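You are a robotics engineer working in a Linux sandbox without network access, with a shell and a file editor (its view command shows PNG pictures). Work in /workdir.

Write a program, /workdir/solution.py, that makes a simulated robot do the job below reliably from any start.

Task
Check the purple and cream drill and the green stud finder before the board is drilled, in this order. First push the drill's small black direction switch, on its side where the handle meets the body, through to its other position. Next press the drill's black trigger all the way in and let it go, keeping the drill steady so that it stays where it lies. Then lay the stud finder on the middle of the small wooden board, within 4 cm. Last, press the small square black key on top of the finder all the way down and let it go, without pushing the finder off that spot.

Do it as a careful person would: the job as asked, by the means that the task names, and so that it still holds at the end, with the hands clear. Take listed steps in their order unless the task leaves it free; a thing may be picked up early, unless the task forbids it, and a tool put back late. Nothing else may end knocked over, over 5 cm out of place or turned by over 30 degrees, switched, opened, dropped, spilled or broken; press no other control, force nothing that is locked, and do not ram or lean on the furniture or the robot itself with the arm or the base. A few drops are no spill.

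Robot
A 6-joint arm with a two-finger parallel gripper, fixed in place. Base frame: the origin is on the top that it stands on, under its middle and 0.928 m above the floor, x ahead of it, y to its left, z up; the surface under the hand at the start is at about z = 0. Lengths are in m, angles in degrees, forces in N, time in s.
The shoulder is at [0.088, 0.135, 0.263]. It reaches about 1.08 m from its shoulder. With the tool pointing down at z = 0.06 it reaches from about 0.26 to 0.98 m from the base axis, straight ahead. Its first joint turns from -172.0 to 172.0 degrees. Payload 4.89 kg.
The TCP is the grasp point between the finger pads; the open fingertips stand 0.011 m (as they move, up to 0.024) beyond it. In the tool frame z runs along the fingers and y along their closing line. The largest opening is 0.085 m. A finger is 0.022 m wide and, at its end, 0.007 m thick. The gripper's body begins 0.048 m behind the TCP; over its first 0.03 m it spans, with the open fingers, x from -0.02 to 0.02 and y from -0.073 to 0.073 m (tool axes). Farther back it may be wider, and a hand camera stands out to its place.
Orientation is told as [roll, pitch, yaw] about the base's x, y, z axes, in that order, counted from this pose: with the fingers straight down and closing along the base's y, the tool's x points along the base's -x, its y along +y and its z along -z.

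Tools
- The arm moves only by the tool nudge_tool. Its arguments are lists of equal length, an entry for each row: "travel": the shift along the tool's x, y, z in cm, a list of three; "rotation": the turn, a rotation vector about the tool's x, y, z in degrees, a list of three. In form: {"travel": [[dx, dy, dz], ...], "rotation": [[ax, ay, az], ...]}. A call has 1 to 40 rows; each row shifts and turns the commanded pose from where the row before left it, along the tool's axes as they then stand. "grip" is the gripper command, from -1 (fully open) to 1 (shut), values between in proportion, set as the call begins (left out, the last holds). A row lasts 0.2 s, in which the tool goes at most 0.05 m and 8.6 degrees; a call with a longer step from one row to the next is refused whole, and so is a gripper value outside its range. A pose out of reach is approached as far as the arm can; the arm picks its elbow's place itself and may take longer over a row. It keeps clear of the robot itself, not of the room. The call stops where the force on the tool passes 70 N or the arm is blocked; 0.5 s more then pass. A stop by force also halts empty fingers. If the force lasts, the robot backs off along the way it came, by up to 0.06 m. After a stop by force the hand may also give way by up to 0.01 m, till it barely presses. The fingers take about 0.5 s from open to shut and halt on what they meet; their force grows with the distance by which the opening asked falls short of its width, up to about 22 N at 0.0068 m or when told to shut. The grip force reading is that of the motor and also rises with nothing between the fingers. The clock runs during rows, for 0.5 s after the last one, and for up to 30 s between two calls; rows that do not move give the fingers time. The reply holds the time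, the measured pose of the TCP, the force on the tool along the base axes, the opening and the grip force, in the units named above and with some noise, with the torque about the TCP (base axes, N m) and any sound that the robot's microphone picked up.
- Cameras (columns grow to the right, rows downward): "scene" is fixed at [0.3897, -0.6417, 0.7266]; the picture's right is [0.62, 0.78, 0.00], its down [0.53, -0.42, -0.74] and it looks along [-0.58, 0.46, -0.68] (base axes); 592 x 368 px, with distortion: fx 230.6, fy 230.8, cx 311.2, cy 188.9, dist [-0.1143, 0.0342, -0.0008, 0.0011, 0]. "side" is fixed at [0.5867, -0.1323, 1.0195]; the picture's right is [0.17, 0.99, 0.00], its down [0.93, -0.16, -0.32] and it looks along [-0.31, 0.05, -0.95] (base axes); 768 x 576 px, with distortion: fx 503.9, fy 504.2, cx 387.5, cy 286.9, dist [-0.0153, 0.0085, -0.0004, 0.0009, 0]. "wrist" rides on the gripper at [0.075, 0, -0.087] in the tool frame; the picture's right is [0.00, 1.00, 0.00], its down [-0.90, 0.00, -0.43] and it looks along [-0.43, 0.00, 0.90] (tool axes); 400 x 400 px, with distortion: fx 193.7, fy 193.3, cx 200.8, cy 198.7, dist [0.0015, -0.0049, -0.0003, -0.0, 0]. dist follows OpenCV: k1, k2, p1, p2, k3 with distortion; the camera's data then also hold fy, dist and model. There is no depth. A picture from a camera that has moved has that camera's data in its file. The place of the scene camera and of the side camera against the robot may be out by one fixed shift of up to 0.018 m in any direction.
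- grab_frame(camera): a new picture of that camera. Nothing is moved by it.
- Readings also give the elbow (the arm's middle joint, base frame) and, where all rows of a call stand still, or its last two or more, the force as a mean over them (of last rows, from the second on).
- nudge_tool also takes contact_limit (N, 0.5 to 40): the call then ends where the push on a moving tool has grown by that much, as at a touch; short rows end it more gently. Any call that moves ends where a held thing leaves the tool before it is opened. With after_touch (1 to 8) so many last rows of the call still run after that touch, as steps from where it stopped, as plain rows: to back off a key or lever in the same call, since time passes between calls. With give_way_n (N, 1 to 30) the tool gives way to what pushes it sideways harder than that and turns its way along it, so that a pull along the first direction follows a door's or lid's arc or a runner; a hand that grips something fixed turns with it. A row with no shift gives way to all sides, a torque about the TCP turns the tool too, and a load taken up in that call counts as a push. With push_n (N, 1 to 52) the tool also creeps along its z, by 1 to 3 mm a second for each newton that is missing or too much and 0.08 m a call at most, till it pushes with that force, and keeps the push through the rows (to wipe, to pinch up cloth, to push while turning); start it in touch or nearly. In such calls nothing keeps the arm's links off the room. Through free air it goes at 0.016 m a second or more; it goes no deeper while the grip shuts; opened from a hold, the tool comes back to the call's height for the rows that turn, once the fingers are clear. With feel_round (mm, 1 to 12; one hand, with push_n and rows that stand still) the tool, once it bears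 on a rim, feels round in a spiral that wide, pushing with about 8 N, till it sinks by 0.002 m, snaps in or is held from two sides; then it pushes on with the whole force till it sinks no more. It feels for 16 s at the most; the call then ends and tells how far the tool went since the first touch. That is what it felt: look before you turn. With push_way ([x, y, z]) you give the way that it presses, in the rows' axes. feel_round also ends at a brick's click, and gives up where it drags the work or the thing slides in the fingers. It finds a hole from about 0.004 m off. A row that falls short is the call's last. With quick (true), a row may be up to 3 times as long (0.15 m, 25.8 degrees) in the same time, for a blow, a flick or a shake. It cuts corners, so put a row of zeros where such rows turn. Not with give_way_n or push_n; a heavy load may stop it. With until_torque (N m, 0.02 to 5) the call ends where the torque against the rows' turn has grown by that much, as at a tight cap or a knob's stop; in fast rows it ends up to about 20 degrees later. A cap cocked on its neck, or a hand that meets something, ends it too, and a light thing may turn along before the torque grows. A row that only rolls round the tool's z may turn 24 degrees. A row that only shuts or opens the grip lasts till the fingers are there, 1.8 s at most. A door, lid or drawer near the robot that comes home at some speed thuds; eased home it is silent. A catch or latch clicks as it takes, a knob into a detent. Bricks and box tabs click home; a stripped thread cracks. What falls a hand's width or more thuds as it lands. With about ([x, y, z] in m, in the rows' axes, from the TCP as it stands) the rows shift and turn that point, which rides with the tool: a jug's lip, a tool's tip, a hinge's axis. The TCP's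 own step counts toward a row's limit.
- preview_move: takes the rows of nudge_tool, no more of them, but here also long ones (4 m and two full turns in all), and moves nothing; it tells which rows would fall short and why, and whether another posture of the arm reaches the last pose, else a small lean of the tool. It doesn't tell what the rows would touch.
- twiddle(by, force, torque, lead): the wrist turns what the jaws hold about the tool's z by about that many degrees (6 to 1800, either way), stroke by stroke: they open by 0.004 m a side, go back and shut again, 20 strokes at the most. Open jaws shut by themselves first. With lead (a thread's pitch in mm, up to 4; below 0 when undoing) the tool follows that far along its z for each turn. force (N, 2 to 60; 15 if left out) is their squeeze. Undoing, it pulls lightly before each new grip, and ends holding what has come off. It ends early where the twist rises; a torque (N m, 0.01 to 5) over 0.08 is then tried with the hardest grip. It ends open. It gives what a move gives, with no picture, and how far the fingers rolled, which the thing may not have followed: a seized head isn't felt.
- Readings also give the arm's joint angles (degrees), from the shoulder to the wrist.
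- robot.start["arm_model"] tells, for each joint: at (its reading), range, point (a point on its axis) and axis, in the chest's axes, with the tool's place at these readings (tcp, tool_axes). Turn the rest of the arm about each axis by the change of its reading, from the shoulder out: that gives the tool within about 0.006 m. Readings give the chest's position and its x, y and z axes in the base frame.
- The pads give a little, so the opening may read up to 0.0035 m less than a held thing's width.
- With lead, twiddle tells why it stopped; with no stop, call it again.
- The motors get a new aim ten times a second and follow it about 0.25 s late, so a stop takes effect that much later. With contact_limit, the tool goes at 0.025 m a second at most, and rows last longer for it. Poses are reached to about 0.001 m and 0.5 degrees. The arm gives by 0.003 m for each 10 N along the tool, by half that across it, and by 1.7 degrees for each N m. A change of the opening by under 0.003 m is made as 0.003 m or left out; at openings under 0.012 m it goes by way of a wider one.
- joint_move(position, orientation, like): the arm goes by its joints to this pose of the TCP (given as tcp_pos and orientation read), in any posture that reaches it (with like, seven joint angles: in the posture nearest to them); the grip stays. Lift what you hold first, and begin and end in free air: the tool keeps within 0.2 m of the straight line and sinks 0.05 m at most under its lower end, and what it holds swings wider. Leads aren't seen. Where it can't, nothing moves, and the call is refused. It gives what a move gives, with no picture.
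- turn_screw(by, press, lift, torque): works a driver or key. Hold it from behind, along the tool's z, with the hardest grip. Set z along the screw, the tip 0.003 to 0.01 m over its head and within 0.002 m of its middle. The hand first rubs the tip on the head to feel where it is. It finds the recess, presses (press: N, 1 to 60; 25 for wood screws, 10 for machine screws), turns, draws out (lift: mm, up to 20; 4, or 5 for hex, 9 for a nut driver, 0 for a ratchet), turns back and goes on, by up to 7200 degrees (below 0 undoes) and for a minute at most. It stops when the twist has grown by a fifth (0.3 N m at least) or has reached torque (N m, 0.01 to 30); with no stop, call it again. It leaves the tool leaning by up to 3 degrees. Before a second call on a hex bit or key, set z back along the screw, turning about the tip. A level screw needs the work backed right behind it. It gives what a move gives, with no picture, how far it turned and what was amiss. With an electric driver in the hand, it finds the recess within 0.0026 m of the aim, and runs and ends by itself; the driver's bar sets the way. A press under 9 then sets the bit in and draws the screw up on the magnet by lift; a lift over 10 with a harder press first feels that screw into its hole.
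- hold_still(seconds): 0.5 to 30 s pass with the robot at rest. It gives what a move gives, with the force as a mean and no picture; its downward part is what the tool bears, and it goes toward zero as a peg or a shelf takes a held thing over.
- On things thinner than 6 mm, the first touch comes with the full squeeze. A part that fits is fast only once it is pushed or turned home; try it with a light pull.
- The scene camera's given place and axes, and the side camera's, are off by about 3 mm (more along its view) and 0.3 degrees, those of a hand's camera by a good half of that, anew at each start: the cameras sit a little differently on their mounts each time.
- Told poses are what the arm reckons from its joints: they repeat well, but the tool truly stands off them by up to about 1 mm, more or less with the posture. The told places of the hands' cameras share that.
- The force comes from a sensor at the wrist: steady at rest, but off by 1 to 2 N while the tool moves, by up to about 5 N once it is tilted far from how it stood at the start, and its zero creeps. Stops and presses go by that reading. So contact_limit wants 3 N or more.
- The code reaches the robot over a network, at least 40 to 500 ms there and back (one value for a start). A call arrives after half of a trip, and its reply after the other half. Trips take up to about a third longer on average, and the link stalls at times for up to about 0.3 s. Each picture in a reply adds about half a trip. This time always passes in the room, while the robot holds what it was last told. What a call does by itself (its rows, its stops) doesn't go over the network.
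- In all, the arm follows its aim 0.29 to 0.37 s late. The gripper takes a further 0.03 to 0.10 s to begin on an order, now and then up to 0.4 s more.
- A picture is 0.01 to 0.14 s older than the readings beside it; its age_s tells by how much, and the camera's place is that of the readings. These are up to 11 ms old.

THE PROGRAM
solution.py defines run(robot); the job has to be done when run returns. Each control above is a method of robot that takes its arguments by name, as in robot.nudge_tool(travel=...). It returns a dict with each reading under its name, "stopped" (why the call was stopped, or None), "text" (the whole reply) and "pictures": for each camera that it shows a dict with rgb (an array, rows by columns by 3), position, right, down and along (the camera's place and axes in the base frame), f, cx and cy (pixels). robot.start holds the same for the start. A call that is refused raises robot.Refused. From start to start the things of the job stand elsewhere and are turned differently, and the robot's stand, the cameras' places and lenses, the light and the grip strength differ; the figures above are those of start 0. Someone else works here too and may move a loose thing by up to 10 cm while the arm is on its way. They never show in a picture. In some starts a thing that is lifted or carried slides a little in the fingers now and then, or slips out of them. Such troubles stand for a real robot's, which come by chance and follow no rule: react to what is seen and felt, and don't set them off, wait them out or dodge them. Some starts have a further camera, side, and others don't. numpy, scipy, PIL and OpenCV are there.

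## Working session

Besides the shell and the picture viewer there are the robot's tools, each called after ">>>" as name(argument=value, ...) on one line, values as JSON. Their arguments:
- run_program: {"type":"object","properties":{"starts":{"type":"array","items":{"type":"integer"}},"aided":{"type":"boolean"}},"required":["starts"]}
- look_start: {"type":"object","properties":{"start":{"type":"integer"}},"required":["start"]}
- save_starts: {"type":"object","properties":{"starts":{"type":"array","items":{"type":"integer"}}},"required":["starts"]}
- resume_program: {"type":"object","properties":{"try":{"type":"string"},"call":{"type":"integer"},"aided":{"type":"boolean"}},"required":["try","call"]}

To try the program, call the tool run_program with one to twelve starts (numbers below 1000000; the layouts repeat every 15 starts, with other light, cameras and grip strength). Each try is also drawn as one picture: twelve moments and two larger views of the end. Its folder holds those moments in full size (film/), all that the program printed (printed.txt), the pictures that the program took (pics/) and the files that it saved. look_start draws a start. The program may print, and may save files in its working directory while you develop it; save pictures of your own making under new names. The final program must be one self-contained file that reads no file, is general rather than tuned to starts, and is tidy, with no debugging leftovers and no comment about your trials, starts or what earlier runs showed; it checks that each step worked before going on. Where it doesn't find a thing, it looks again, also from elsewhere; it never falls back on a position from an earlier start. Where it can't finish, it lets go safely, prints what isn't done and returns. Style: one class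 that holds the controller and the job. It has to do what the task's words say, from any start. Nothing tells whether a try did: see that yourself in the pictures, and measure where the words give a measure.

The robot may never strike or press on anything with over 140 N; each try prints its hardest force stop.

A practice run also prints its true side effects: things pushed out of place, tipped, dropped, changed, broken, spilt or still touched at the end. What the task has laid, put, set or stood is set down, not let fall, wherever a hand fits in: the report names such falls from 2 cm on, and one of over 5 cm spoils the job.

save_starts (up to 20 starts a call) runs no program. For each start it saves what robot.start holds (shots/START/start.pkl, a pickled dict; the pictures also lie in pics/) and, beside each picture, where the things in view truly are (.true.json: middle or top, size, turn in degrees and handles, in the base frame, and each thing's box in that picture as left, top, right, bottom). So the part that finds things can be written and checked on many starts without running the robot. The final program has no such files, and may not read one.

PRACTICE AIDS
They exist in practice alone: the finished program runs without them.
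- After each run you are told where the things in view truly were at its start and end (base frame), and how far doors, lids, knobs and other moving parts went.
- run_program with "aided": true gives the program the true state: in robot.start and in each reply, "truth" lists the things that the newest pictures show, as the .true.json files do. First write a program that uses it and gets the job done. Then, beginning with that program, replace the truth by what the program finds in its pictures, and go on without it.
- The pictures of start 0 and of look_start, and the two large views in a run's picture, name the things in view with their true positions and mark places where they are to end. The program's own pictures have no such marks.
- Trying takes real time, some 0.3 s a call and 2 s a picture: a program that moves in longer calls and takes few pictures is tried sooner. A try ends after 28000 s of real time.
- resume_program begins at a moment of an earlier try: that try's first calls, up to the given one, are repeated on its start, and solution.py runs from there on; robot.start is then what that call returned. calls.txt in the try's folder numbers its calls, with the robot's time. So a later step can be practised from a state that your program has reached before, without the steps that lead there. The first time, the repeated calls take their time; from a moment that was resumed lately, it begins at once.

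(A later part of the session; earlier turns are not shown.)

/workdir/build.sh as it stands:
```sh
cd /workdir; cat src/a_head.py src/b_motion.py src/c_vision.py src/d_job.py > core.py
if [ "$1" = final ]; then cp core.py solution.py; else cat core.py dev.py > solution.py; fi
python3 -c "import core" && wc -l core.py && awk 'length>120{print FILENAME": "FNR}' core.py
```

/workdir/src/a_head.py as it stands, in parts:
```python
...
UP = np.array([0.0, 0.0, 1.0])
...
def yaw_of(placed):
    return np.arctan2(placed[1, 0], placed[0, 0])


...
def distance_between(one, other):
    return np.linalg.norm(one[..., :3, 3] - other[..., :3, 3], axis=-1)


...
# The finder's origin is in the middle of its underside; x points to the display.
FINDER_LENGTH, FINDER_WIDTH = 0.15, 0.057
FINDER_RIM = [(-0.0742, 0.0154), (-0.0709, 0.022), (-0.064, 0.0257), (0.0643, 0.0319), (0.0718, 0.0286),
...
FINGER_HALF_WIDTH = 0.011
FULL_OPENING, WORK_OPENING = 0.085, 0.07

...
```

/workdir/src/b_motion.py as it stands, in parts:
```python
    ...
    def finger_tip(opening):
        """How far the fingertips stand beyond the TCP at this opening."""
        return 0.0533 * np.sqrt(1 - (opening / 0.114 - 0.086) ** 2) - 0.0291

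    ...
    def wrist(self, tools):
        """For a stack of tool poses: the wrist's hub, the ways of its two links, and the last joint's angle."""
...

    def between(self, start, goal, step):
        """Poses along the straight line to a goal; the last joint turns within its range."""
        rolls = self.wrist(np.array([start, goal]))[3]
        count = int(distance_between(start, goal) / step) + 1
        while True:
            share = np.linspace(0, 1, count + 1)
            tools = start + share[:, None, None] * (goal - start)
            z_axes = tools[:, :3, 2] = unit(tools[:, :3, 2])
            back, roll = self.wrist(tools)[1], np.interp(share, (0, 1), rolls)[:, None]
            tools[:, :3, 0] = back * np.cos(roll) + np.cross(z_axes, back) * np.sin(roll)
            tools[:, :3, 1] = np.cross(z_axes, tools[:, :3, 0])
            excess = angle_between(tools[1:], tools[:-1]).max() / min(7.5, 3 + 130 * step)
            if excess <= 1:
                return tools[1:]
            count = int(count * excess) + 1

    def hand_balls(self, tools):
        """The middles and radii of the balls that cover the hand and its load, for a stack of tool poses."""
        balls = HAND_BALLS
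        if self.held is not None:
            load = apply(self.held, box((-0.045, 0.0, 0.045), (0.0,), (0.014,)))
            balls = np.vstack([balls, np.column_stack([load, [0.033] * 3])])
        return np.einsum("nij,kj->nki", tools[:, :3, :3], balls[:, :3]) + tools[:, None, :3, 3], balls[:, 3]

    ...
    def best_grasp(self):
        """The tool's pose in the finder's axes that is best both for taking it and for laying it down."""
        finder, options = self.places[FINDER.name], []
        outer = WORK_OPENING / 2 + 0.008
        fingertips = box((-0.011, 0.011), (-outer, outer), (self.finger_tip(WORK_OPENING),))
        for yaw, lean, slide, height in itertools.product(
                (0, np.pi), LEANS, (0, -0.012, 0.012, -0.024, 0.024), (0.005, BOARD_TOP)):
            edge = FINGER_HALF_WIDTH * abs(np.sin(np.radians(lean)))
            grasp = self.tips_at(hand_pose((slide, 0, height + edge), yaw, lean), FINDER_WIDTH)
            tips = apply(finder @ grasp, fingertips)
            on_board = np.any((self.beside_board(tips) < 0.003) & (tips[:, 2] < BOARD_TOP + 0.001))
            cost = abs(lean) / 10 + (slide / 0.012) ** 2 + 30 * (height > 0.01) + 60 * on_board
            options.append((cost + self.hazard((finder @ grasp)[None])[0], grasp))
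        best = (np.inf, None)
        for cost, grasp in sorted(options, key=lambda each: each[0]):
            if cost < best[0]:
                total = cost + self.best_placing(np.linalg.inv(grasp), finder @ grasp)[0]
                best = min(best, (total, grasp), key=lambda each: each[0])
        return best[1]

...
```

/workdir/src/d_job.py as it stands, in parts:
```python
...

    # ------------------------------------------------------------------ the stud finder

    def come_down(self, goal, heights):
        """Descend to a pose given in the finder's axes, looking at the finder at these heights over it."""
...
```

```bash
cd /workdir && cut -c1-190 runs/008_start1/log.txt | sed "s/'contact_limit'/cl/; s/Stopped because/ST/" 
```

```text
   find drill (0.2779 -0.2235 -0.0000 y135.9 t0.0) 0.62 cam z 0.57
   find stud finder (0.5214 -0.4078 0.0000 y63.6 t0.0) 1.00 cam z 0.57
   find board (0.6774 -0.2571 0.0000 y61.9 t0.0) 0.98 cam z 0.57
   find drill (0.2806 -0.2389 -0.0000 y136.4 t0.0) 0.91 cam z 1.12
   find stud finder (0.5278 -0.4112 0.0000 y62.9 t0.0) 0.98 cam z 1.12
   find board (0.6831 -0.2621 0.0000 y61.6 t0.0) 1.00 cam z 1.12
   mount [ 0.0744 -0.002  -0.0863]
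   find drill (0.2802 -0.2304 -0.0000 y131.1 t0.0) 0.23 cam z 0.43
   find stud finder (0.5267 -0.4062 0.0000 y62.8 t0.0) 1.00 cam z 0.43
   find board (0.6796 -0.2581 0.0000 y62.0 t0.0) 1.00 cam z 0.43
t2.1 n1 {'grip': -1.0} (0.3751 -0.4845 0.3453 y-180.0 t0.0) e0.0 F [0.0, 0.1, 0.2] w0.0851 J7 -70.4  
   route 8 to (0.2893 -0.2463 0.3800 y139.6 t0.0) over 0.002 gap 0.105
t4.5 n1 {cl: 8} (0.3822 -0.4535 0.3540 y-180.0 t0.0) e0.4 F [0.1, -0.3, 0.3] w0.0851 J7 -68.6  
t6.9 n7 {} (0.2887 -0.2455 0.3795 y139.6 t0.4) e1.2 F [0.2, -0.2, 0.4] w0.0851 J7 -30.2  
   mount [ 0.0744 -0.002  -0.0863]
   find drill (0.2835 -0.2317 -0.0000 y137.6 t0.0) 0.78 cam z 0.47
   route 13 to (0.3509 -0.1579 0.3400 y47.6 t0.0) over -0.044 gap 0.084
t11.3 n13 {} (0.3516 -0.1581 0.3413 y47.8 t0.3) e1.5 F [-0.3, 0.0, 0.4] w0.0851 J7 80.0  
   mount [ 0.0744 -0.002  -0.0863]
   find drill (0.2842 -0.2293 -0.0000 y136.6 t0.0) 1.00 cam z 0.43
t13.4 n1 {'grip': -0.6470588235294119} (0.3515 -0.1582 0.3413 y47.4 t0.3) e0.1 F [-0.3, 0.0, 0.5] w0.0699 J7 80.3  
t15.1 n4 {} (0.3356 -0.1741 0.2083 y46.9 t28.0) e0.9 F [-0.2, 1.1, 0.1] w0.0699 J7 98.1  
   find drill (0.2835 -0.2303 -0.0000 y136.4 t0.0) 1.00 cam z 0.25
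t17.7 n4 {} (0.3127 -0.2002 0.1457 y46.8 t28.1) e0.5 F [0.9, 1.1, 0.2] w0.0699 J7 91.4  
   find drill (0.2840 -0.2313 -0.0000 y137.1 t0.0) 0.88 cam z 0.19
   side 1
t19.7 n2 {} (0.3009 -0.2086 0.1193 y46.6 t27.6) e0.4 F [0.1, 1.0, 0.5] w0.0699 J7 88.2  
   find drill (0.2842 -0.2306 0.0005 y136.6 t0.0) 0.86 cam z 0.16
t22.4 n6 {cl: 5} (0.2915 -0.2188 0.0935 y46.8 t28.0) e0.2 F [0.4, 1.1, 0.2] w0.0699 J7 85.7  
t24.3 n4 {} (0.2964 -0.2235 0.0934 y46.8 t28.0) e0.1 F [0.2, 1.1, -0.4] w0.0699 J7 85.7  
t25.8 n3 {} (0.2977 -0.2241 0.0934 y46.8 t28.0) e0.6 F [0.2, 1.3, -0.4] w0.0699 J7 85.8  
t27.4 n3 {} (0.2983 -0.2260 0.0922 y46.7 t28.0) e1.3 F [-0.4, 1.7, 0.1] w0.0703 J7 85.7  
t28.9 n3 {} (0.2995 -0.2266 0.0923 y46.8 t28.1) e0.6 F [-2.2, 1.8, 0.0] w0.0703 J7 85.8  
t30.5 n3 {} (0.3009 -0.2280 0.0921 y46.7 t28.0) e0.5 F [-0.5, 2.6, 0.0] w0.0703 J7 85.9  
t32.1 n3 {} (0.3013 -0.2291 0.0923 y46.8 t28.0) e0.9 F [-0.3, 1.2, 0.1] w0.0699 J7 85.7 click 
t34.1 n5 {} (0.2938 -0.2209 0.0913 y46.8 t28.1) e1.3 F [0.2, 0.7, 0.0] w0.0699 J7 85.7  
t35.9 n4 {} (0.3131 -0.2008 0.1474 y46.3 t28.1) e1.0 F [-0.2, 0.9, -0.6] w0.0699 J7 92.0  
   find drill (0.2839 -0.2312 0.0004 y136.6 t0.0) 0.91 cam z 0.19
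   side -1
t38.3 n1 {'grip': 1.0} (0.3130 -0.2009 0.1472 y46.3 t28.1) e0.2 F [-0.4, 0.8, -0.4] w0.0000 J7 91.9  
t39.5 n1 {} (0.3185 -0.1950 0.1526 y46.8 t28.1) e0.8 F [-0.4, 0.3, -0.4] w0.0000 J7 93.0  
   find drill (0.2839 -0.2313 0.0004 y136.6 t0.0) 0.95 cam z 0.19
t41.9 n4 {cl: 5} (0.3115 -0.2025 0.1356 y46.8 t28.0) e0.4 F [0.2, 0.5, 0.6] w0.0000 J7 90.9  
t43.5 n3 {} (0.3115 -0.2024 0.1357 y46.8 t28.1) e0.1 F [0.3, 1.1, 0.5] w0.0000 J7 90.9  
t45.2 n3 {} (0.3113 -0.2023 0.1345 y46.8 t28.1) e0.4 F [0.2, 0.8, 0.3] w0.0000 J7 90.9  
t46.8 n3 {} (0.3113 -0.2025 0.1333 y46.8 t28.1) e0.3 F [0.2, 0.7, 0.4] w0.0000 J7 90.9  
t48.6 n3 {} (0.3113 -0.2022 0.1314 y46.8 t28.1) e0.7 F [0.0, 0.9, 0.4] w0.0000 J7 90.9  
t50.2 n3 {} (0.3113 -0.2023 0.1306 y46.8 t28.1) e0.7 F [0.2, 0.6, 1.1] w0.0000 J7 90.9  
t51.9 n3 {} (0.3107 -0.2026 0.1289 y46.8 t28.0) e0.5 F [1.5, 1.2, 1.8] w0.0000 J7 90.8  
t53.4 n3 {} (0.3106 -0.2025 0.1275 y46.8 t28.1) e0.3 F [0.2, 0.9, 3.5] w0.0000 J7 90.9  
t55.0 n3 {} (0.3106 -0.2027 0.1263 y46.9 t27.9) e0.3 F [1.9, 3.8, 3.3] w0.0000 J7 90.6  
t56.6 n3 {} (0.3107 -0.2026 0.1252 y46.8 t28.1) e0.5 F [0.1, 0.4, 4.5] w0.0000 J7 90.8 click 
t58.1 n3 {} (0.3105 -0.2030 0.1241 y46.9 t27.9) e0.4 F [2.0, 3.8, 4.6] w0.0000 J7 90.6  
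t59.7 n3 {} (0.3102 -0.2031 0.1225 y46.9 t27.9) e0.2 F [1.5, 4.1, 5.9] w0.0000 J7 90.6  
t61.3 n3 {} (0.3102 -0.2032 0.1224 y46.9 t28.0) e1.4 F [1.1, 4.7, 10.1] w0.0000 J7 90.6  
t62.8 n3 {} (0.3101 -0.2031 0.1223 y46.8 t28.1) e1.4 F [1.3, 3.1, 13.2] w0.0000 J7 90.7  
t65.7 n9 {} (0.3121 -0.2018 0.1418 y46.8 t28.0) e4.5 F [0.2, 0.6, -0.5] w0.0000 J7 91.1  
t66.9 n1 {} (0.3126 -0.2001 0.1458 y46.2 t27.6) e1.0 F [-0.2, 0.4, -0.1] w0.0000 J7 91.6  
   find drill (0.2836 -0.2310 0.0001 y136.6 t0.0) 0.94 cam z 0.19
   side -1
t69.1 n2 {} (0.3324 -0.1796 0.2002 y46.3 t27.7) e0.3 F [0.0, 0.3, -0.4] w0.0000 J7 97.1  
t70.8 n4 {} (0.3321 -0.1790 0.3398 y46.2 t27.6) e0.7 F [0.0, 1.0, -0.1] w0.0000 J7 97.1  
t72.6 n1 {'grip': -1.0} (0.3323 -0.1790 0.3396 y46.2 t27.7) e0.3 F [0.0, 0.8, -0.5] w0.0851 J7 97.2  
   route 14 to (0.3412 -0.2632 0.3800 y142.4 t20.4) over -0.042 gap 0.076
t76.5 n14 {} (0.3425 -0.2638 0.3799 y142.6 t20.0) e1.4 F [-0.3, 0.3, 2.1] w0.0851 J7 -31.4  
   mount [ 0.0744 -0.002  -0.0863]
   find stud finder (0.5265 -0.4034 0.0000 y63.1 t0.0) 1.00 cam z 0.44
t78.3 n1 {'grip': -1.0} (0.3424 -0.2637 0.3799 y142.4 t20.1) e0.1 F [-0.2, 0.2, 2.1] w0.0851 J7 -31.3  
   route 4 to (0.4067 -0.1545 0.3800 y159.2 t22.0) over -0.053 gap 0.117
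t80.2 n4 {} (0.4055 -0.1541 0.3811 y159.4 t22.1) e1.6 F [-0.1, -0.4, 2.4] w0.0851 J7 -30.2  
   find board (0.6795 -0.2571 0.0000 y61.7 t0.0) 1.00 cam z 0.43
   grasp (0.0040 0.0000 0.0263 y0.0 t12.0)
   route 14 to (0.5283 -0.3998 0.3400 y63.1 t12.0) over -0.004 gap 0.112
t84.6 n13 {} (0.5057 -0.3791 0.3421 y70.5 t10.9) e1.6 F [-0.6, 0.2, 0.4] w0.0851 J7 59.3  
t86.8 n1 {cl: 8} (0.5276 -0.3998 0.3406 y62.7 t11.9) e0.9 F [-0.6, 0.2, 0.2] w0.0851 J7 68.1  
t88.1 n1 {'grip': -0.6470588235294119} (0.5277 -0.3998 0.3405 y62.7 t11.9) e0.1 F [-0.5, 0.6, -0.2] w0.0703 J7 68.0  
t90.2 n5 {} (0.5276 -0.4002 0.1859 y63.2 t11.8) e0.9 F [0.1, 0.3, 0.8] w0.0703 J7 67.5  
   find stud finder (0.5293 -0.4040 0.0000 y62.9 t0.0) 0.91 cam z 0.26
t95.4 n3 {cl: 5} (0.5308 -0.4004 0.0965 y63.3 t12.2) e0.4 F [-0.2, 0.4, 1.0] w0.0703 J7 67.9  
   find stud finder (0.5295 -0.4038 0.0000 y62.9 t0.0) 0.87 cam z 0.17
t98.5 n2 {cl: 5} (0.5312 -0.4003 0.0568 y62.8 t12.1) e0.5 F [0.0, 0.3, 1.1] w0.0703 J7 68.5  
   find stud finder (0.5292 -0.4041 0.0000 y62.9 t0.0) 0.87 cam z 0.13
t101.5 n1 {cl: 5} (0.5316 -0.4005 0.0253 y62.6 t12.1) e1.1 F [-0.4, 0.6, 1.0] w0.0703 J7 68.4  
   find stud finder (0.5297 -0.4049 0.0000 y62.9 t0.0) 0.85 cam z 0.09
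t104.0 n1 {'grip': 1.0} (0.5319 -0.4006 0.0262 y62.7 t12.1) e1.0 F [-0.6, 0.3, 0.9] w0.0600 J7 68.4  
t105.8 n4 {} (0.5317 -0.4008 0.0608 y62.7 t11.8) e0.6 F [-0.5, 0.5, -1.8] w0.0600 J7 68.3  
   route 28 to (0.6686 -0.2512 0.0613 y-163.3 t12.0) over -0.005 gap 0.054
   upset False (0.5299 -0.4043 0.0345 y62.7 t0.2) in hand (0.0015 -0.0000 0.0265 y-0.0 t12.0)
t107.9 n1 {cl: 8} (0.5323 -0.3924 0.0613 y67.5 t11.0) e0.6 F [0.2, -0.2, -0.9] w0.0600 J7 64.0  
t110.0 n5 {} (0.5367 -0.3476 0.0604 y91.5 t7.9) e0.9 F [0.0, -0.2, -1.1] w0.0600 J7 41.9  
   upset False (0.5358 -0.3496 0.0339 y91.1 t4.9) in hand (0.0015 -0.0000 0.0265 y-0.0 t12.0)
t113.0 n6 {} (0.5413 -0.2961 0.0617 y119.9 t4.9) e0.8 F [-0.2, -0.6, -1.1] w0.0600 J7 15.4  
   upset False (0.5416 -0.2968 0.0351 y119.9 t7.1) in hand (0.0015 -0.0000 0.0265 y-0.0 t12.0)
t115.8 n6 {} (0.5728 -0.2652 0.0607 y148.8 t5.7) e0.5 F [-0.6, -0.3, -0.7] w0.0600 J7 -10.6  
   upset False (0.5740 -0.2652 0.0341 y149.1 t6.6) in hand (0.0015 -0.0000 0.0265 y-0.0 t12.0)
t118.6 n6 {} (0.6306 -0.2572 0.0609 y177.1 t9.1) e0.7 F [-0.6, -0.3, -0.5] w0.0600 J7 -36.1  
   find board (0.6808 -0.2547 0.0000 y61.4 t0.0) 0.00 cam z 0.13
   upset False (0.6333 -0.2566 0.0345 y177.4 t3.3) in hand (0.0015 -0.0000 0.0265 y-0.0 t12.0)
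t120.8 n2 {} (0.6486 -0.2535 0.0613 y-172.7 t10.6) e0.9 F [-0.6, -0.5, -1.1] w0.0600 J7 -45.6  
t122.7 n2 {cl: 8} (0.6686 -0.2515 0.0610 y-163.4 t12.2) e0.4 F [-0.1, -0.4, -1.0] w0.0600 J7 -54.0  
   find board (0.6841 -0.2568 -0.0000 y61.5 t0.0) 0.83 cam z 0.13
   upset False (0.6725 -0.2502 0.0347 y-163.3 t0.4) in hand (0.0015 -0.0000 0.0265 y-0.0 t12.0)
t127.0 n26 {cl: 4} (0.6689 -0.2512 0.0442 y-163.5 t12.2) e21.5 F [0.1, -1.0, 1.5] w0.0600 J7 -53.9  stopped in row 14: the force on the tool changed by as much as was asked; the
t128.4 n1 {'grip': -0.6941176470588233} (0.6689 -0.2511 0.0442 y-163.3 t12.2) e0.1 F [-0.3, -0.6, 1.1] w0.0718 J7 -53.9  
t130.6 n6 {} (0.6689 -0.2514 0.2205 y-163.4 t12.2) e0.6 F [0.1, -0.5, 0.6] w0.0718 J7 -53.9  
   find stud finder (0.6725 -0.2505 0.0180 y-163.1 t0.0) 1.00 cam z 0.29
   find board (0.6835 -0.2576 -0.0001 y61.5 t0.0) 0.96 cam z 0.29
   touch (0.0030 0.0000 0.0560 y0.0 t0.0)
t132.9 n1 {'grip': 1.0} (0.6689 -0.2514 0.2201 y-163.4 t12.2) e0.4 F [-0.4, -0.2, 0.3] w0.0000 J7 -53.9  
   route 2 to (0.6696 -0.2513 0.2201 y-163.1 t0.0) over -0.018 gap 0.239
t134.3 n2 {} (0.6698 -0.2515 0.2203 y-162.9 t0.3) e0.3 F [-0.5, 0.0, 0.0] w0.0000 J7 -51.2  
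t138.7 n3 {cl: 5} (0.6703 -0.2515 0.1332 y-163.0 t0.3) e1.1 F [0.1, 0.2, 0.5] w0.0000 J7 -51.1  
   find stud finder (0.6727 -0.2501 0.0180 y-163.1 t0.0) 1.00 cam z 0.22
t141.9 n2 {cl: 5} (0.6694 -0.2510 0.0941 y-163.0 t0.5) e0.4 F [-0.2, 0.0, 0.6] w0.0000 J7 -51.2  
   find stud finder (0.6733 -0.2499 0.0180 y-163.1 t0.0) 1.00 cam z 0.18
t144.5 n4 {cl: 5} (0.6705 -0.2508 0.0771 y-163.5 t0.3) e0.1 F [-0.2, 0.2, 0.4] w0.0000 J7 -50.5  
t146.1 n3 {} (0.6705 -0.2508 0.0771 y-163.5 t0.3) e0.0 F [-0.5, -0.1, 0.6] w0.0000 J7 -50.6  
t147.7 n3 {} (0.6705 -0.2507 0.0751 y-163.5 t0.3) e0.5 F [-0.2, -0.1, 0.5] w0.0000 J7 -50.6  
t149.3 n3 {} (0.6705 -0.2509 0.0744 y-163.5 t0.2) e0.8 F [0.0, -0.3, 0.9] w0.0000 J7 -50.6  
t150.9 n3 {} (0.6705 -0.2505 0.0727 y-163.5 t0.2) e0.4 F [-0.4, 0.2, 1.6] w0.0000 J7 -50.6  
t152.5 n3 {} (0.6705 -0.2506 0.0716 y-163.5 t0.2) e0.4 F [-0.4, 0.1, 2.0] w0.0000 J7 -50.6 click 
t154.0 n3 {} (0.6706 -0.2506 0.0713 y-163.5 t0.2) e1.2 F [-1.0, 0.7, 5.1] w0.0000 J7 -50.6  
t155.6 n3 {} (0.6707 -0.2507 0.0712 y-163.5 t0.2) e1.4 F [-1.3, 1.2, 7.8] w0.0000 J7 -50.6  
t157.7 n6 {} (0.6707 -0.2508 0.0827 y-163.5 t0.3) e3.5 F [-0.2, 0.1, -0.3] w0.0000 J7 -50.5  
t159.6 n4 {} (0.6702 -0.2506 0.2198 y-163.5 t0.1) e0.6 F [-0.5, 0.0, -0.1] w0.0000 J7 -50.5  
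   find stud finder (0.6730 -0.2509 0.0180 y-163.0 t0.0) 1.00 cam z 0.31
   find board (0.6837 -0.2579 -0.0001 y61.6 t0.0) 0.98 cam z 0.31
WITHDRAW None
t161.9 n4 {} (0.6698 -0.2499 0.3405 y-163.5 t0.2) e0.9 F [0.1, 0.0, -0.3] w0.0000 J7 -50.5  
```

View /workdir/runs/008_start1/film.png

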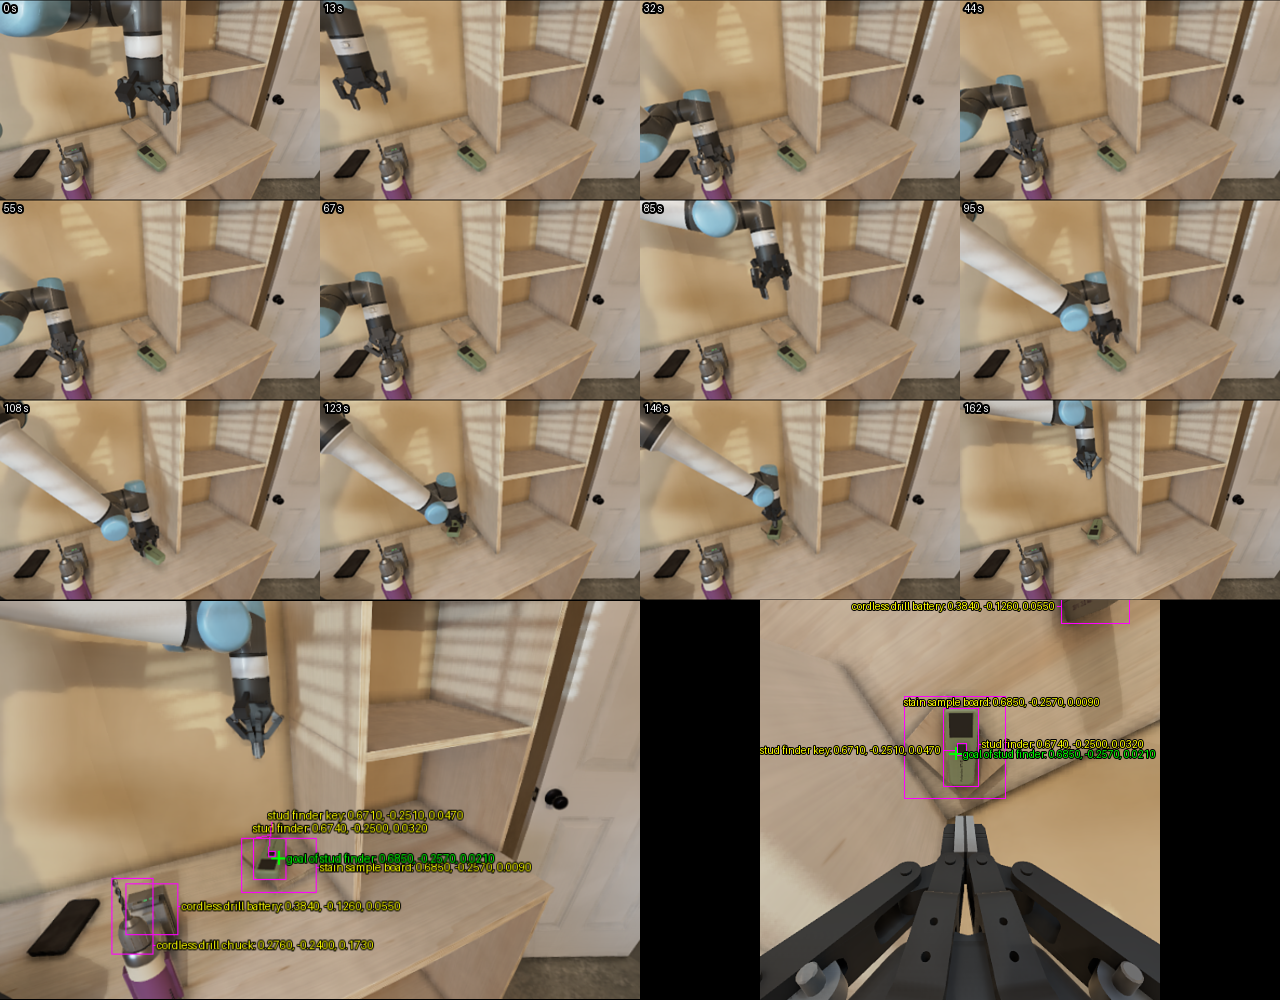

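```bash
cd /workdir && python3 - <<'E'
s=open('src/b_motion.py').read()
old=s[s.index("    def between(self"):s.index("    def hand_balls")]
new='''    def between(self, start, goal, step):
        """Poses along the straight line to a goal, turning the way round that keeps the last joint in its range."""
        _, back, _, rolls = self.wrist(np.array([start, goal]))
        swing = np.arctan2(np.cross(*back)[2], np.dot(*back)) - (rolls[1] - rolls[0])
        turn = swing + (yaw_of(goal) - yaw_of(start) - swing + np.pi) % (2 * np.pi) - np.pi
        first = Rotation.from_matrix(start[:3, :3])
        tilt = ((Rotation.from_rotvec(turn * UP) * first).inv() * Rotation.from_matrix(goal[:3, :3])).as_rotvec()
        rows = max(distance_between(start, goal) / step,
                   np.degrees(abs(turn) + np.linalg.norm(tilt)) / min(7.0, 3 + 130 * step))
        share = np.linspace(0, 1, int(rows) + 2)[1:, None]
        tools = start + share[:, :, None] * (goal - start)
        tools[:, :3, :3] = (Rotation.from_rotvec(share * turn * UP) * first
                            * Rotation.from_rotvec(share * tilt)).as_matrix()
        return tools

'''
s=s.replace(old,new)
s=s.replace("cost = abs(lean) / 10 +","cost = abs(lean) / 2.5 +")
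s=s.replace("outer = WORK_OPENING / 2","outer = GRASP_OPENING / 2").replace("(self.finger_tip(WORK_OPENING),))","(self.finger_tip(GRASP_OPENING),))")
open('src/b_motion.py','w').write(s)
s=open('src/a_head.py').read()
s=s.replace("FULL_OPENING, WORK_OPENING = 0.085, 0.07","FULL_OPENING, GRASP_OPENING, NECK_OPENING = 0.085, 0.074, 0.07").replace("0.15, 0.057","0.15, 0.06")
open('src/a_head.py','w').write(s)
s=open('src/d_job.py').read()
a,b=s.split("the stud finder\n\n",1)
s=a.replace("WORK_OPENING","NECK_OPENING")+"the stud finder\n\n"+b.replace("WORK_OPENING","GRASP_OPENING")
open('src/d_job.py','w').write(s)
E
sh build.sh && python3 plan_test.py 0
```

```text
916 core.py
 0 F(0.59 -0.23   40) grasp lean   0 slide   0 z23 roll  -76 hz 18.0| place off 19 roll   -2 c  9.8 n14| key lean   0 roll  -17| wall  124  124   74   80   85| drill   96   18   22   41| 0.3s
 1 F(0.53 -0.41   63) grasp lean   0 slide  12 z23 roll   64 hz  2.3| place off 10 roll   25 c  3.1 n15| key lean   0 roll   24| wall   49   49   42   42   61| drill  122  130  167  181| 0.3s
 2 F(0.46 -0.52  -29) grasp lean   0 slide   0 z23 roll  -34 hz 17.5| place off  0 roll  -51 c  0.5 n18| key lean   0 roll  -51| wall   85   88   38   56   54| drill  160  128  155  168| 0.3s
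 3 F(0.44 -0.45  -86) grasp lean   0 slide -12 z23 roll   23 hz  0.3| place off  0 roll  -48 c  1.2 n22| key lean   0 roll  -47| wall  104  104   60   60   63| drill   92   80  174  190| 0.3s
 4 F(0.44 -0.53  148) grasp lean   0 slide   0 z23 roll  -33 hz 17.5| place off 10 roll  -46 c  3.3 n23| key lean   0 roll  -47| wall  100  109   50   54   56| drill  162  126  173  183| 0.3s
 5 F(0.50 -0.48  129) grasp lean   0 slide  12 z23 roll   -8 hz  1.8| place off  9 roll -138 c  2.1 n28| key lean   0 roll  -78| wall   56   56   38  142  158| drill  143   40   34   45| 0.4s
 6 F(0.49 -0.29  131) grasp lean   0 slide   0 z23 roll    0 hz  2.0| place off 10 roll  -27 c  3.4 n17| key lean   0 roll  -27| wall  164  164   16   16   31| drill   32   48  210  214| 0.3s
 7 F(0.43 -0.53  -46) grasp lean   0 slide   0 z23 roll  -20 hz 16.3| place off  0 roll  -55 c  0.7 n17| key lean   0 roll  -54| wall  102  108   75  133  131| drill  158   71   67   79| 0.3s
 8 F(0.39 -0.44   73) grasp lean   0 slide  12 z23 roll   40 hz  4.0| place off  0 roll   17 c  0.5 n23| key lean   0 roll   17| wall  143  143   67   67   67| drill   66   29   61   79| 0.3s
 9 F(0.34 -0.39   53) grasp lean -12 slide   8 z25 roll   51 hz  6.9| place off 10 roll   43 c  1.5 n19| key lean   0 roll   32| wall  206  213  144  144  144| drill   36   36   40   36| 0.3s
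10 F(0.39 -0.45    8) grasp lean   0 slide -12 z23 roll  -76 hz  4.5| place off 10 roll  -87 c  2.3 n19| key lean   0 roll  -86| wall  170  170  128  128  129| drill   70   37   79   93| 0.3s
11 F(0.42 -0.44  -40) grasp lean   0 slide   0 z23 roll  -23 hz  1.1| place off 10 roll  -24 c 10.3 n13| key lean   0 roll  -23| wall  131  131  117  168  182| drill   83   28   20   39| 0.4s
12 F(0.37 -0.43   43) grasp lean   0 slide  12 z23 roll   67 hz  6.8| place off  0 roll  -33 c  1.4 n25| key lean   0 roll  -32| wall  170  170  108  108  126| drill   56   34   73   91| 0.4s
13 F(0.45 -0.50    8) grasp lean  12 slide  -3 z25 roll  -76 hz 16.3| place off  0 roll -149 c  1.2 n20| key lean  12 roll -134| wall  115  115   73  163  189| drill  122   30   30   39| 0.4s
14 F(0.56 -0.36  144) grasp lean   0 slide  12 z23 roll  -12 hz  6.5| place off 10 roll  -11 c  2.1 n14| key lean   0 roll  -10| wall   75   75   45   45   41| drill  112  107  132  150| 0.4s
```

>>> run_program(starts=[0,3,6,9,11,13])

```text
start 0: the program ran to its end; ended at 156 s after 111 calls; force stops 0; side effects: none; picture: runs/009_start0/film.png
truly, at the start (base frame, m): cordless drill direction switch middle [0.281, -0.229, 0.087], slid to 0.004 (shut -0.004, open 0.004); cordless drill trigger middle [0.301, -0.213, 0.1], slid to -0.0 (shut 0.0, open 0.008); stud finder middle [0.593, -0.228, 0.014], turned 40.0 degrees; stain sample board middle [0.489, -0.091, 0.009], turned 109.0 degrees; stud finder key middle [0.595, -0.226, 0.029], slid to -0.0 (shut 0.0, open 0.003); phone middle [0.315, 0.087, 0.006], turned -65.0 degrees; cordless drill battery middle [0.384, -0.126, 0.055], turned 137.0 degrees; cordless drill chuck middle [0.276, -0.24, 0.173], turned to -0.0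 degrees (shut 0.0, open 360.0); cordless drill middle [0.308, -0.206, 0.067], turned 137.0 degrees
truly, at the end (base frame, m): cordless drill direction switch middle [0.287, -0.234, 0.087], slid to -0.004 (shut -0.004, open 0.004); cordless drill trigger middle [0.301, -0.214, 0.1], slid to -0.0 (shut 0.0, open 0.008); stud finder middle [0.496, -0.094, 0.032], turned -26.0 degrees; stain sample board middle [0.489, -0.091, 0.009], turned 109.0 degrees; stud finder key middle [0.499, -0.095, 0.047], slid to -0.0 (shut 0.0, open 0.003); cordless drill battery middle [0.384, -0.126, 0.055], turned 137.0 degrees; cordless drill chuck middle [0.276, -0.24, 0.173], turned to -17190.9 degrees (shut 0.0, open 360.0); cordless drill middle [0.308, -0.206, 0.067], turned 137.0 degrees; phone middle [0.315, 0.087, 0.006], turned -65.0 degrees
truly, parts that move: cordless drill direction switch slides from -4 (shut) to 4 (open) mm: 4 at the start, -4 to 4 on the way, -4 at the end; cordless drill trigger slides from 0 (shut) to 8 (open) mm: -0 at the start, -0 to 8 on the way, -0 at the end; stud finder key slides from 0 (shut) to 3 (open) mm: -0 at the start, -0 to 3 on the way, -0 at the end; cordless drill chuck turns from 0 (shut) to 360 (open) degrees: -0 at the start, -17190.9 to -0 on the way, -17190.9 at the end; phone side key slides from 0 (shut) to 1 (open) mm: -0 at the start, -0 to -0 on the way, -0 at the end
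Setback while trying to lay the stud finder on the middle of the board: the stud finder has been moved.
All four steps are done.

start 3: the program ran to its end; ended at 137 s after 96 calls; force stops 0; side effects: none; picture: runs/009_start3/film.png
truly, at the start (base frame, m): cordless drill direction switch middle [0.281, -0.228, 0.087], slid to 0.004 (shut -0.004, open 0.004); cordless drill trigger middle [0.301, -0.213, 0.1], slid to -0.0 (shut 0.0, open 0.008); stud finder middle [0.441, -0.452, 0.014], turned -86.0 degrees; stain sample board middle [0.678, -0.236, 0.009], turned -15.0 degrees; stud finder key middle [0.441, -0.455, 0.029], slid to -0.0 (shut 0.0, open 0.003); cordless drill chuck middle [0.276, -0.24, 0.173], turned to -0.0 degrees (shut 0.0, open 360.0); cordless drill battery middle [0.384, -0.126, 0.055], turned 137.0 degrees; cordless drill middle [0.308, -0.205, 0.067], turned 137.0 degrees
truly, at the end (base frame, m): cordless drill trigger middle [0.301, -0.213, 0.1], slid to -0.0 (shut 0.0, open 0.008); stud finder middle [0.676, -0.235, 0.032], turned 15.0 degrees; stain sample board middle [0.678, -0.236, 0.009], turned -15.0 degrees; stud finder key middle [0.679, -0.234, 0.047], slid to -0.0 (shut 0.0, open 0.003); cordless drill battery middle [0.384, -0.126, 0.055], turned 137.0 degrees; cordless drill chuck middle [0.276, -0.24, 0.173], turned to -16889.3 degrees (shut 0.0, open 360.0)
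truly, parts that move: cordless drill direction switch slides from -4 (shut) to 4 (open) mm: 4 at the start, -4 to 4 on the way, -4 at the end; cordless drill trigger slides from 0 (shut) to 8 (open) mm: -0 at the start, -0 to 8 on the way, -0 at the end; stud finder key slides from 0 (shut) to 3 (open) mm: -0 at the start, -0 to 3 on the way, -0 at the end; cordless drill chuck turns from 0 (shut) to 360 (open) degrees: -0 at the start, -16889.3 to -0 on the way, -16889.3 at the end; phone side key slides from 0 (shut) to 1 (open) mm: -0 at the start, -0 to -0 on the way, -0 at the end
All four steps are done.

start 6: the program ran to its end; ended at 176 s after 102 calls; force stops 0; side effects: none; picture: runs/009_start6/film.png
truly, at the start (base frame, m): cordless drill direction switch middle [0.281, -0.228, 0.087], slid to 0.004 (shut -0.004, open 0.004); cordless drill trigger middle [0.301, -0.213, 0.1], slid to -0.0 (shut 0.0, open 0.008); stud finder middle [0.488, -0.293, 0.014], turned 131.0 degrees; stain sample board middle [0.726, -0.27, 0.009], turned -140.0 degrees; stud finder key middle [0.486, -0.29, 0.029], slid to -0.0 (shut 0.0, open 0.003); cordless drill chuck middle [0.276, -0.24, 0.173], turned to -0.0 degrees (shut 0.0, open 360.0); cordless drill battery middle [0.384, -0.126, 0.055], turned 137.0 degrees; cordless drill middle [0.308, -0.205, 0.067], turned 137.0 degrees
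truly, at the end (base frame, m): cordless drill trigger middle [0.301, -0.213, 0.1], slid to -0.0 (shut 0.0, open 0.008); stud finder middle [0.719, -0.263, 0.032], turned 175.0 degrees; stain sample board middle [0.726, -0.27, 0.009], turned -140.0 degrees; stud finder key middle [0.716, -0.263, 0.047], slid to -0.0 (shut 0.0, open 0.003)
truly, parts that move: cordless drill direction switch slides from -4 (shut) to 4 (open) mm: 4 at the start, -4 to 4 on the way, -4 at the end; cordless drill trigger slides from 0 (shut) to 8 (open) mm: -0 at the start, -0 to 8 on the way, -0 at the end; stud finder key slides from 0 (shut) to 3 (open) mm: -0 at the start, -0 to 3 on the way, -0 at the end; cordless drill chuck turns from 0 (shut) to 360 (open) degrees: -0 at the start, -25099.1 to -0 on the way, -25099.1 at the end; phone side key slides from 0 (shut) to 1 (open) mm: -0 at the start, -0 to -0 on the way, -0 at the end
All four steps are done.

start 9: the program ran to its end; ended at 129 s after 96 calls; force stops 0; side effects: none; picture: runs/009_start9/film.png
truly, at the start (base frame, m): cordless drill direction switch middle [0.281, -0.229, 0.087], slid to 0.004 (shut -0.004, open 0.004); cordless drill trigger middle [0.301, -0.213, 0.1], slid to -0.0 (shut 0.0, open 0.008); stud finder middle [0.338, -0.392, 0.014], turned 53.0 degrees; stain sample board middle [0.528, -0.193, 0.009], turned 49.0 degrees; stud finder key middle [0.34, -0.389, 0.029], slid to -0.0 (shut 0.0, open 0.003); cordless drill chuck middle [0.276, -0.24, 0.173], turned to -0.0 degrees (shut 0.0, open 360.0); cordless drill middle [0.308, -0.206, 0.067], turned 137.0 degrees; cordless drill battery middle [0.384, -0.126, 0.055], turned 137.0 degrees
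truly, at the end (base frame, m): cordless drill direction switch middle [0.287, -0.234, 0.087], slid to -0.004 (shut -0.004, open 0.004); cordless drill trigger middle [0.301, -0.214, 0.1], slid to -0.0 (shut 0.0, open 0.008); stud finder middle [0.518, -0.193, 0.032], turned 95.0 degrees; stain sample board middle [0.528, -0.193, 0.009], turned 49.0 degrees; stud finder key middle [0.517, -0.19, 0.047], slid to -0.0 (shut 0.0, open 0.003); cordless drill chuck middle [0.276, -0.24, 0.173], turned to -16241.1 degrees (shut 0.0, open 360.0); cordless drill battery middle [0.384, -0.126, 0.055], turned 137.0 degrees; cordless drill middle [0.308, -0.206, 0.067], turned 137.0 degrees
truly, parts that move: cordless drill direction switch slides from -4 (shut) to 4 (open) mm: 4 at the start, -4 to 4 on the way, -4 at the end; cordless drill trigger slides from 0 (shut) to 8 (open) mm: -0 at the start, -0 to 8 on the way, -0 at the end; stud finder key slides from 0 (shut) to 3 (open) mm: -0 at the start, -0 to 3 on the way, -0 at the end; cordless drill chuck turns from 0 (shut) to 360 (open) degrees: -0 at the start, -16241.1 to -0 on the way, -16241.1 at the end; phone side key slides from 0 (shut) to 1 (open) mm: -0 at the start, -0 to -0 on the way, -0 at the end
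All four steps are done.

start 11: the program ran to its end; ended at 137 s after 98 calls; force stops 0; side effects: none; picture: runs/009_start11/film.png
truly, at the start (base frame, m): cordless drill trigger middle [0.301, -0.213, 0.1], slid to -0.0 (shut 0.0, open 0.008); stud finder middle [0.421, -0.44, 0.014], turned -41.0 degrees; stain sample board middle [0.484, -0.261, 0.009], turned -99.0 degrees; stud finder key middle [0.424, -0.442, 0.029], slid to -0.0 (shut 0.0, open 0.003); cordless drill chuck middle [0.276, -0.24, 0.173], turned to -0.0 degrees (shut 0.0, open 360.0)
truly, at the end (base frame, m): cordless drill direction switch middle [0.287, -0.234, 0.087], slid to -0.004 (shut -0.004, open 0.004); cordless drill trigger middle [0.301, -0.214, 0.1], slid to -0.0 (shut 0.0, open 0.008); stud finder middle [0.489, -0.271, 0.032], turned -9.0 degrees; stain sample board middle [0.484, -0.261, 0.009], turned -99.0 degrees; stud finder key middle [0.492, -0.272, 0.047], slid to -0.0 (shut 0.0, open 0.003); cordless drill chuck middle [0.276, -0.24, 0.173], turned to -19938.1 degrees (shut 0.0, open 360.0); cordless drill battery middle [0.384, -0.126, 0.055], turned 137.0 degrees; cordless drill middle [0.308, -0.206, 0.067], turned 137.0 degrees
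truly, parts that move: cordless drill trigger slides from 0 (shut) to 8 (open) mm: -0 at the start, -0 to 8 on the way, -0 at the end; stud finder key slides from 0 (shut) to 3 (open) mm: -0 at the start, -0 to 3 on the way, -0 at the end; cordless drill chuck turns from 0 (shut) to 360 (open) degrees: -0 at the start, -19938.1 to -0 on the way, -19938.1 at the end; cordless drill direction switch slides from -4 (shut) to 4 (open) mm: 4 at the start, -4 to 4 on the way, -4 at the end
All four steps are done.

start 13: the program ran to its end; ended at 139 s after 98 calls; force stops 0; side effects: none; picture: runs/009_start13/film.png
truly, at the start (base frame, m): cordless drill direction switch middle [0.281, -0.228, 0.087], slid to 0.004 (shut -0.004, open 0.004); cordless drill trigger middle [0.301, -0.213, 0.1], slid to -0.0 (shut 0.0, open 0.008); stud finder middle [0.453, -0.504, 0.014], turned 8.0 degrees; stain sample board middle [0.477, -0.23, 0.009], turned 40.0 degrees; stud finder key middle [0.456, -0.504, 0.029], slid to -0.0 (shut 0.0, open 0.003); cordless drill chuck middle [0.276, -0.24, 0.173], turned to -0.0 degrees (shut 0.0, open 360.0)
truly, at the end (base frame, m): cordless drill direction switch middle [0.287, -0.234, 0.087], slid to -0.004 (shut -0.004, open 0.004); cordless drill trigger middle [0.301, -0.213, 0.1], slid to -0.0 (shut 0.0, open 0.008); stud finder middle [0.474, -0.238, 0.032], turned 100.0 degrees; stain sample board middle [0.477, -0.23, 0.009], turned 40.0 degrees; stud finder key middle [0.473, -0.235, 0.047], slid to -0.0 (shut 0.0, open 0.003); cordless drill chuck middle [0.276, -0.24, 0.173], turned to -20606.0 degrees (shut 0.0, open 360.0); cordless drill battery middle [0.384, -0.126, 0.055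], turned 137.0 degrees; cordless drill middle [0.308, -0.206, 0.067], turned 137.0 degrees
truly, parts that move: cordless drill direction switch slides from -4 (shut) to 4 (open) mm: 4 at the start, -4 to 4 on the way, -4 at the end; cordless drill trigger slides from 0 (shut) to 8 (open) mm: -0 at the start, -0 to 8 on the way, -0 at the end; stud finder key slides from 0 (shut) to 3 (open) mm: -0 at the start, -0 to 3 on the way, -0 at the end; cordless drill chuck turns from 0 (shut) to 360 (open) degrees: -0 at the start, -20606 to -0 on the way, -20606 at the end; phone side key slides from 0 (shut) to 1 (open) mm: -0 at the start, -0 to -0 on the way, -0 at the end
All four steps are done.
```

```bash
cd /workdir && cat > lg.py <<'E'
import sys,glob,re
for d in sorted(glob.glob('runs/%s_*'%sys.argv[1])):
    try: L=open(d+'/log.txt').read().split('\n')
    except FileNotFoundError: continue
    print('==',d); moved=False
    for i,l in enumerate(L):
        if l.startswith('t'): moved=True
        m=re.match(r'   find (.*) \(.*\) (\d\.\d\d) cam|   find (.*) None',l)
        if (m and moved and (m[2] is None or float(m[2])<0.8)) or 'upset True' in l or (l.startswith('WITH') and 'None' not in l) or ('stopped' in l and "'contact_limit': 4" not in l) or re.search(r'thud|crack',l): print(' ',i,l[:230])
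E
python3 lg.py 009; grep -n -B8 -A14 "WITHDRAW the" runs/009_start0/log.txt | cut -c1-150
```

```text
== runs/009_start0
  82 WITHDRAW the stud finder has been moved
== runs/009_start11
  96    find board (0.4833 -0.2621 0.0000 y80.7 t0.0) 0.72 cam z 0.14
  99    find board (0.4829 -0.2620 0.0000 y80.8 t0.0) 0.61 cam z 0.14
== runs/009_start13
  96    find board (0.4773 -0.2317 -0.0000 y40.4 t0.0) 0.00 cam z 0.13
== runs/009_start3
  14    find drill (0.2846 -0.2310 -0.0000 y137.4 t0.0) 0.71 cam z 0.47
  93    find board (0.6759 -0.2368 -0.0000 y164.7 t0.0) 0.00 cam z 0.15
== runs/009_start6
  93    find board (0.7198 -0.2696 0.0001 y40.0 t0.0) 0.00 cam z 0.15
  98    upset True (0.7132 -0.2627 0.0354 y175.0 t0.2) in hand (0.0000 -0.0000 0.0238 y-0.0 t0.0)
== runs/009_start9
75-t69.8 n2 {'contact_limit': 8} (0.6028 -0.2212 0.3394 y-140.5 t0.2) e0.8 F [0.3, 1.0, 0.1] w0.0853 J7 -74.9  
76-t70.8 n1 {'grip': -0.7411764705882351} (0.6027 -0.2212 0.3394 y-140.5 t0.2) e0.1 F [0.2, 1.0, 0.0] w0.0744 J7 -74.9  
77-t72.5 n5 {} (0.6028 -0.2224 0.1847 y-140.5 t0.2) e1.4 F [0.7, 0.0, -0.1] w0.0744 J7 -75.0  
78-   find stud finder (0.5920 -0.2284 0.0000 y40.1 t0.0) 1.00 cam z 0.27
79-t76.9 n3 {'contact_limit': 5} (0.6013 -0.2208 0.0938 y-140.0 t0.2) e0.1 F [0.6, 0.1, 0.3] w0.0744 J7 -75.4  
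80-   find stud finder (0.5924 -0.2278 0.0000 y40.1 t0.0) 1.00 cam z 0.18
81-t79.3 n2 {'contact_limit': 5} (0.6015 -0.2199 0.0537 y-140.0 t0.3) e0.2 F [0.6, 0.0, -0.4] w0.0744 J7 -75.4  
82-   find stud finder (0.5156 -0.2619 0.0000 y40.7 t0.0) 0.89 cam z 0.14
83:WITHDRAW the stud finder has been moved
84-t81.9 n9 {} (0.5999 -0.2199 0.3402 y-140.0 t0.2) e1.6 F [-0.4, 0.8, -0.7] w0.0744 J7 -75.4  
85-t83.0 n1 {'grip': -1.0} (0.5999 -0.2199 0.3401 y-140.0 t0.2) e0.1 F [-0.4, 0.7, -0.7] w0.0853 J7 -75.4  
86-   route 12 to (0.3629 -0.1843 0.3800 y153.1 t10.8) over 0.043 gap 0.115
87-t87.8 n3 {'contact_limit': 8} (0.5094 -0.1729 0.3478 y-156.5 t2.7) e0.9 F [0.6, 0.6, -0.7] w0.0853 J7 -62.0  
88-t90.3 n9 {} (0.3627 -0.1842 0.3796 y153.3 t10.7) e0.5 F [1.4, -0.7, 0.0] w0.0853 J7 -30.6  
89-   find stud finder (0.5152 -0.2633 0.0000 y40.2 t0.0) 1.00 cam z 0.45
90-t91.2 n1 {'grip': -1.0} (0.3626 -0.1839 0.3794 y152.9 t11.2) e0.4 F [1.0, -0.2, 0.1] w0.0853 J7 -30.1  
91-   route 4 to (0.3776 -0.0716 0.3800 y169.3 t1.7) over -0.086 gap 0.123
92-t92.8 n4 {} (0.3772 -0.0715 0.3807 y169.2 t1.5) e0.8 F [0.3, -0.1, -1.0] w0.0853 J7 -26.8  
93-   find board (0.4867 -0.0926 -0.0000 y108.5 t0.0) 0.93 cam z 0.47
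94-   grasp (0.0000 0.0000 0.0238 y180.0 t0.0)
95-   route 8 to (0.5152 -0.2633 0.3400 y-139.8 t0.0) over 0.041 gap 0.171
96-t95.0 n6 {} (0.4972 -0.1997 0.3530 y-152.3 t0.7) e1.5 F [0.3, 1.0, -0.7] w0.0853 J7 -68.8  
97-t98.3 n2 {'contact_limit': 8} (0.5150 -0.2631 0.3407 y-140.1 t0.1) e0.8 F [0.1, 1.2, -0.1] w0.0853 J7 -84.8  
```

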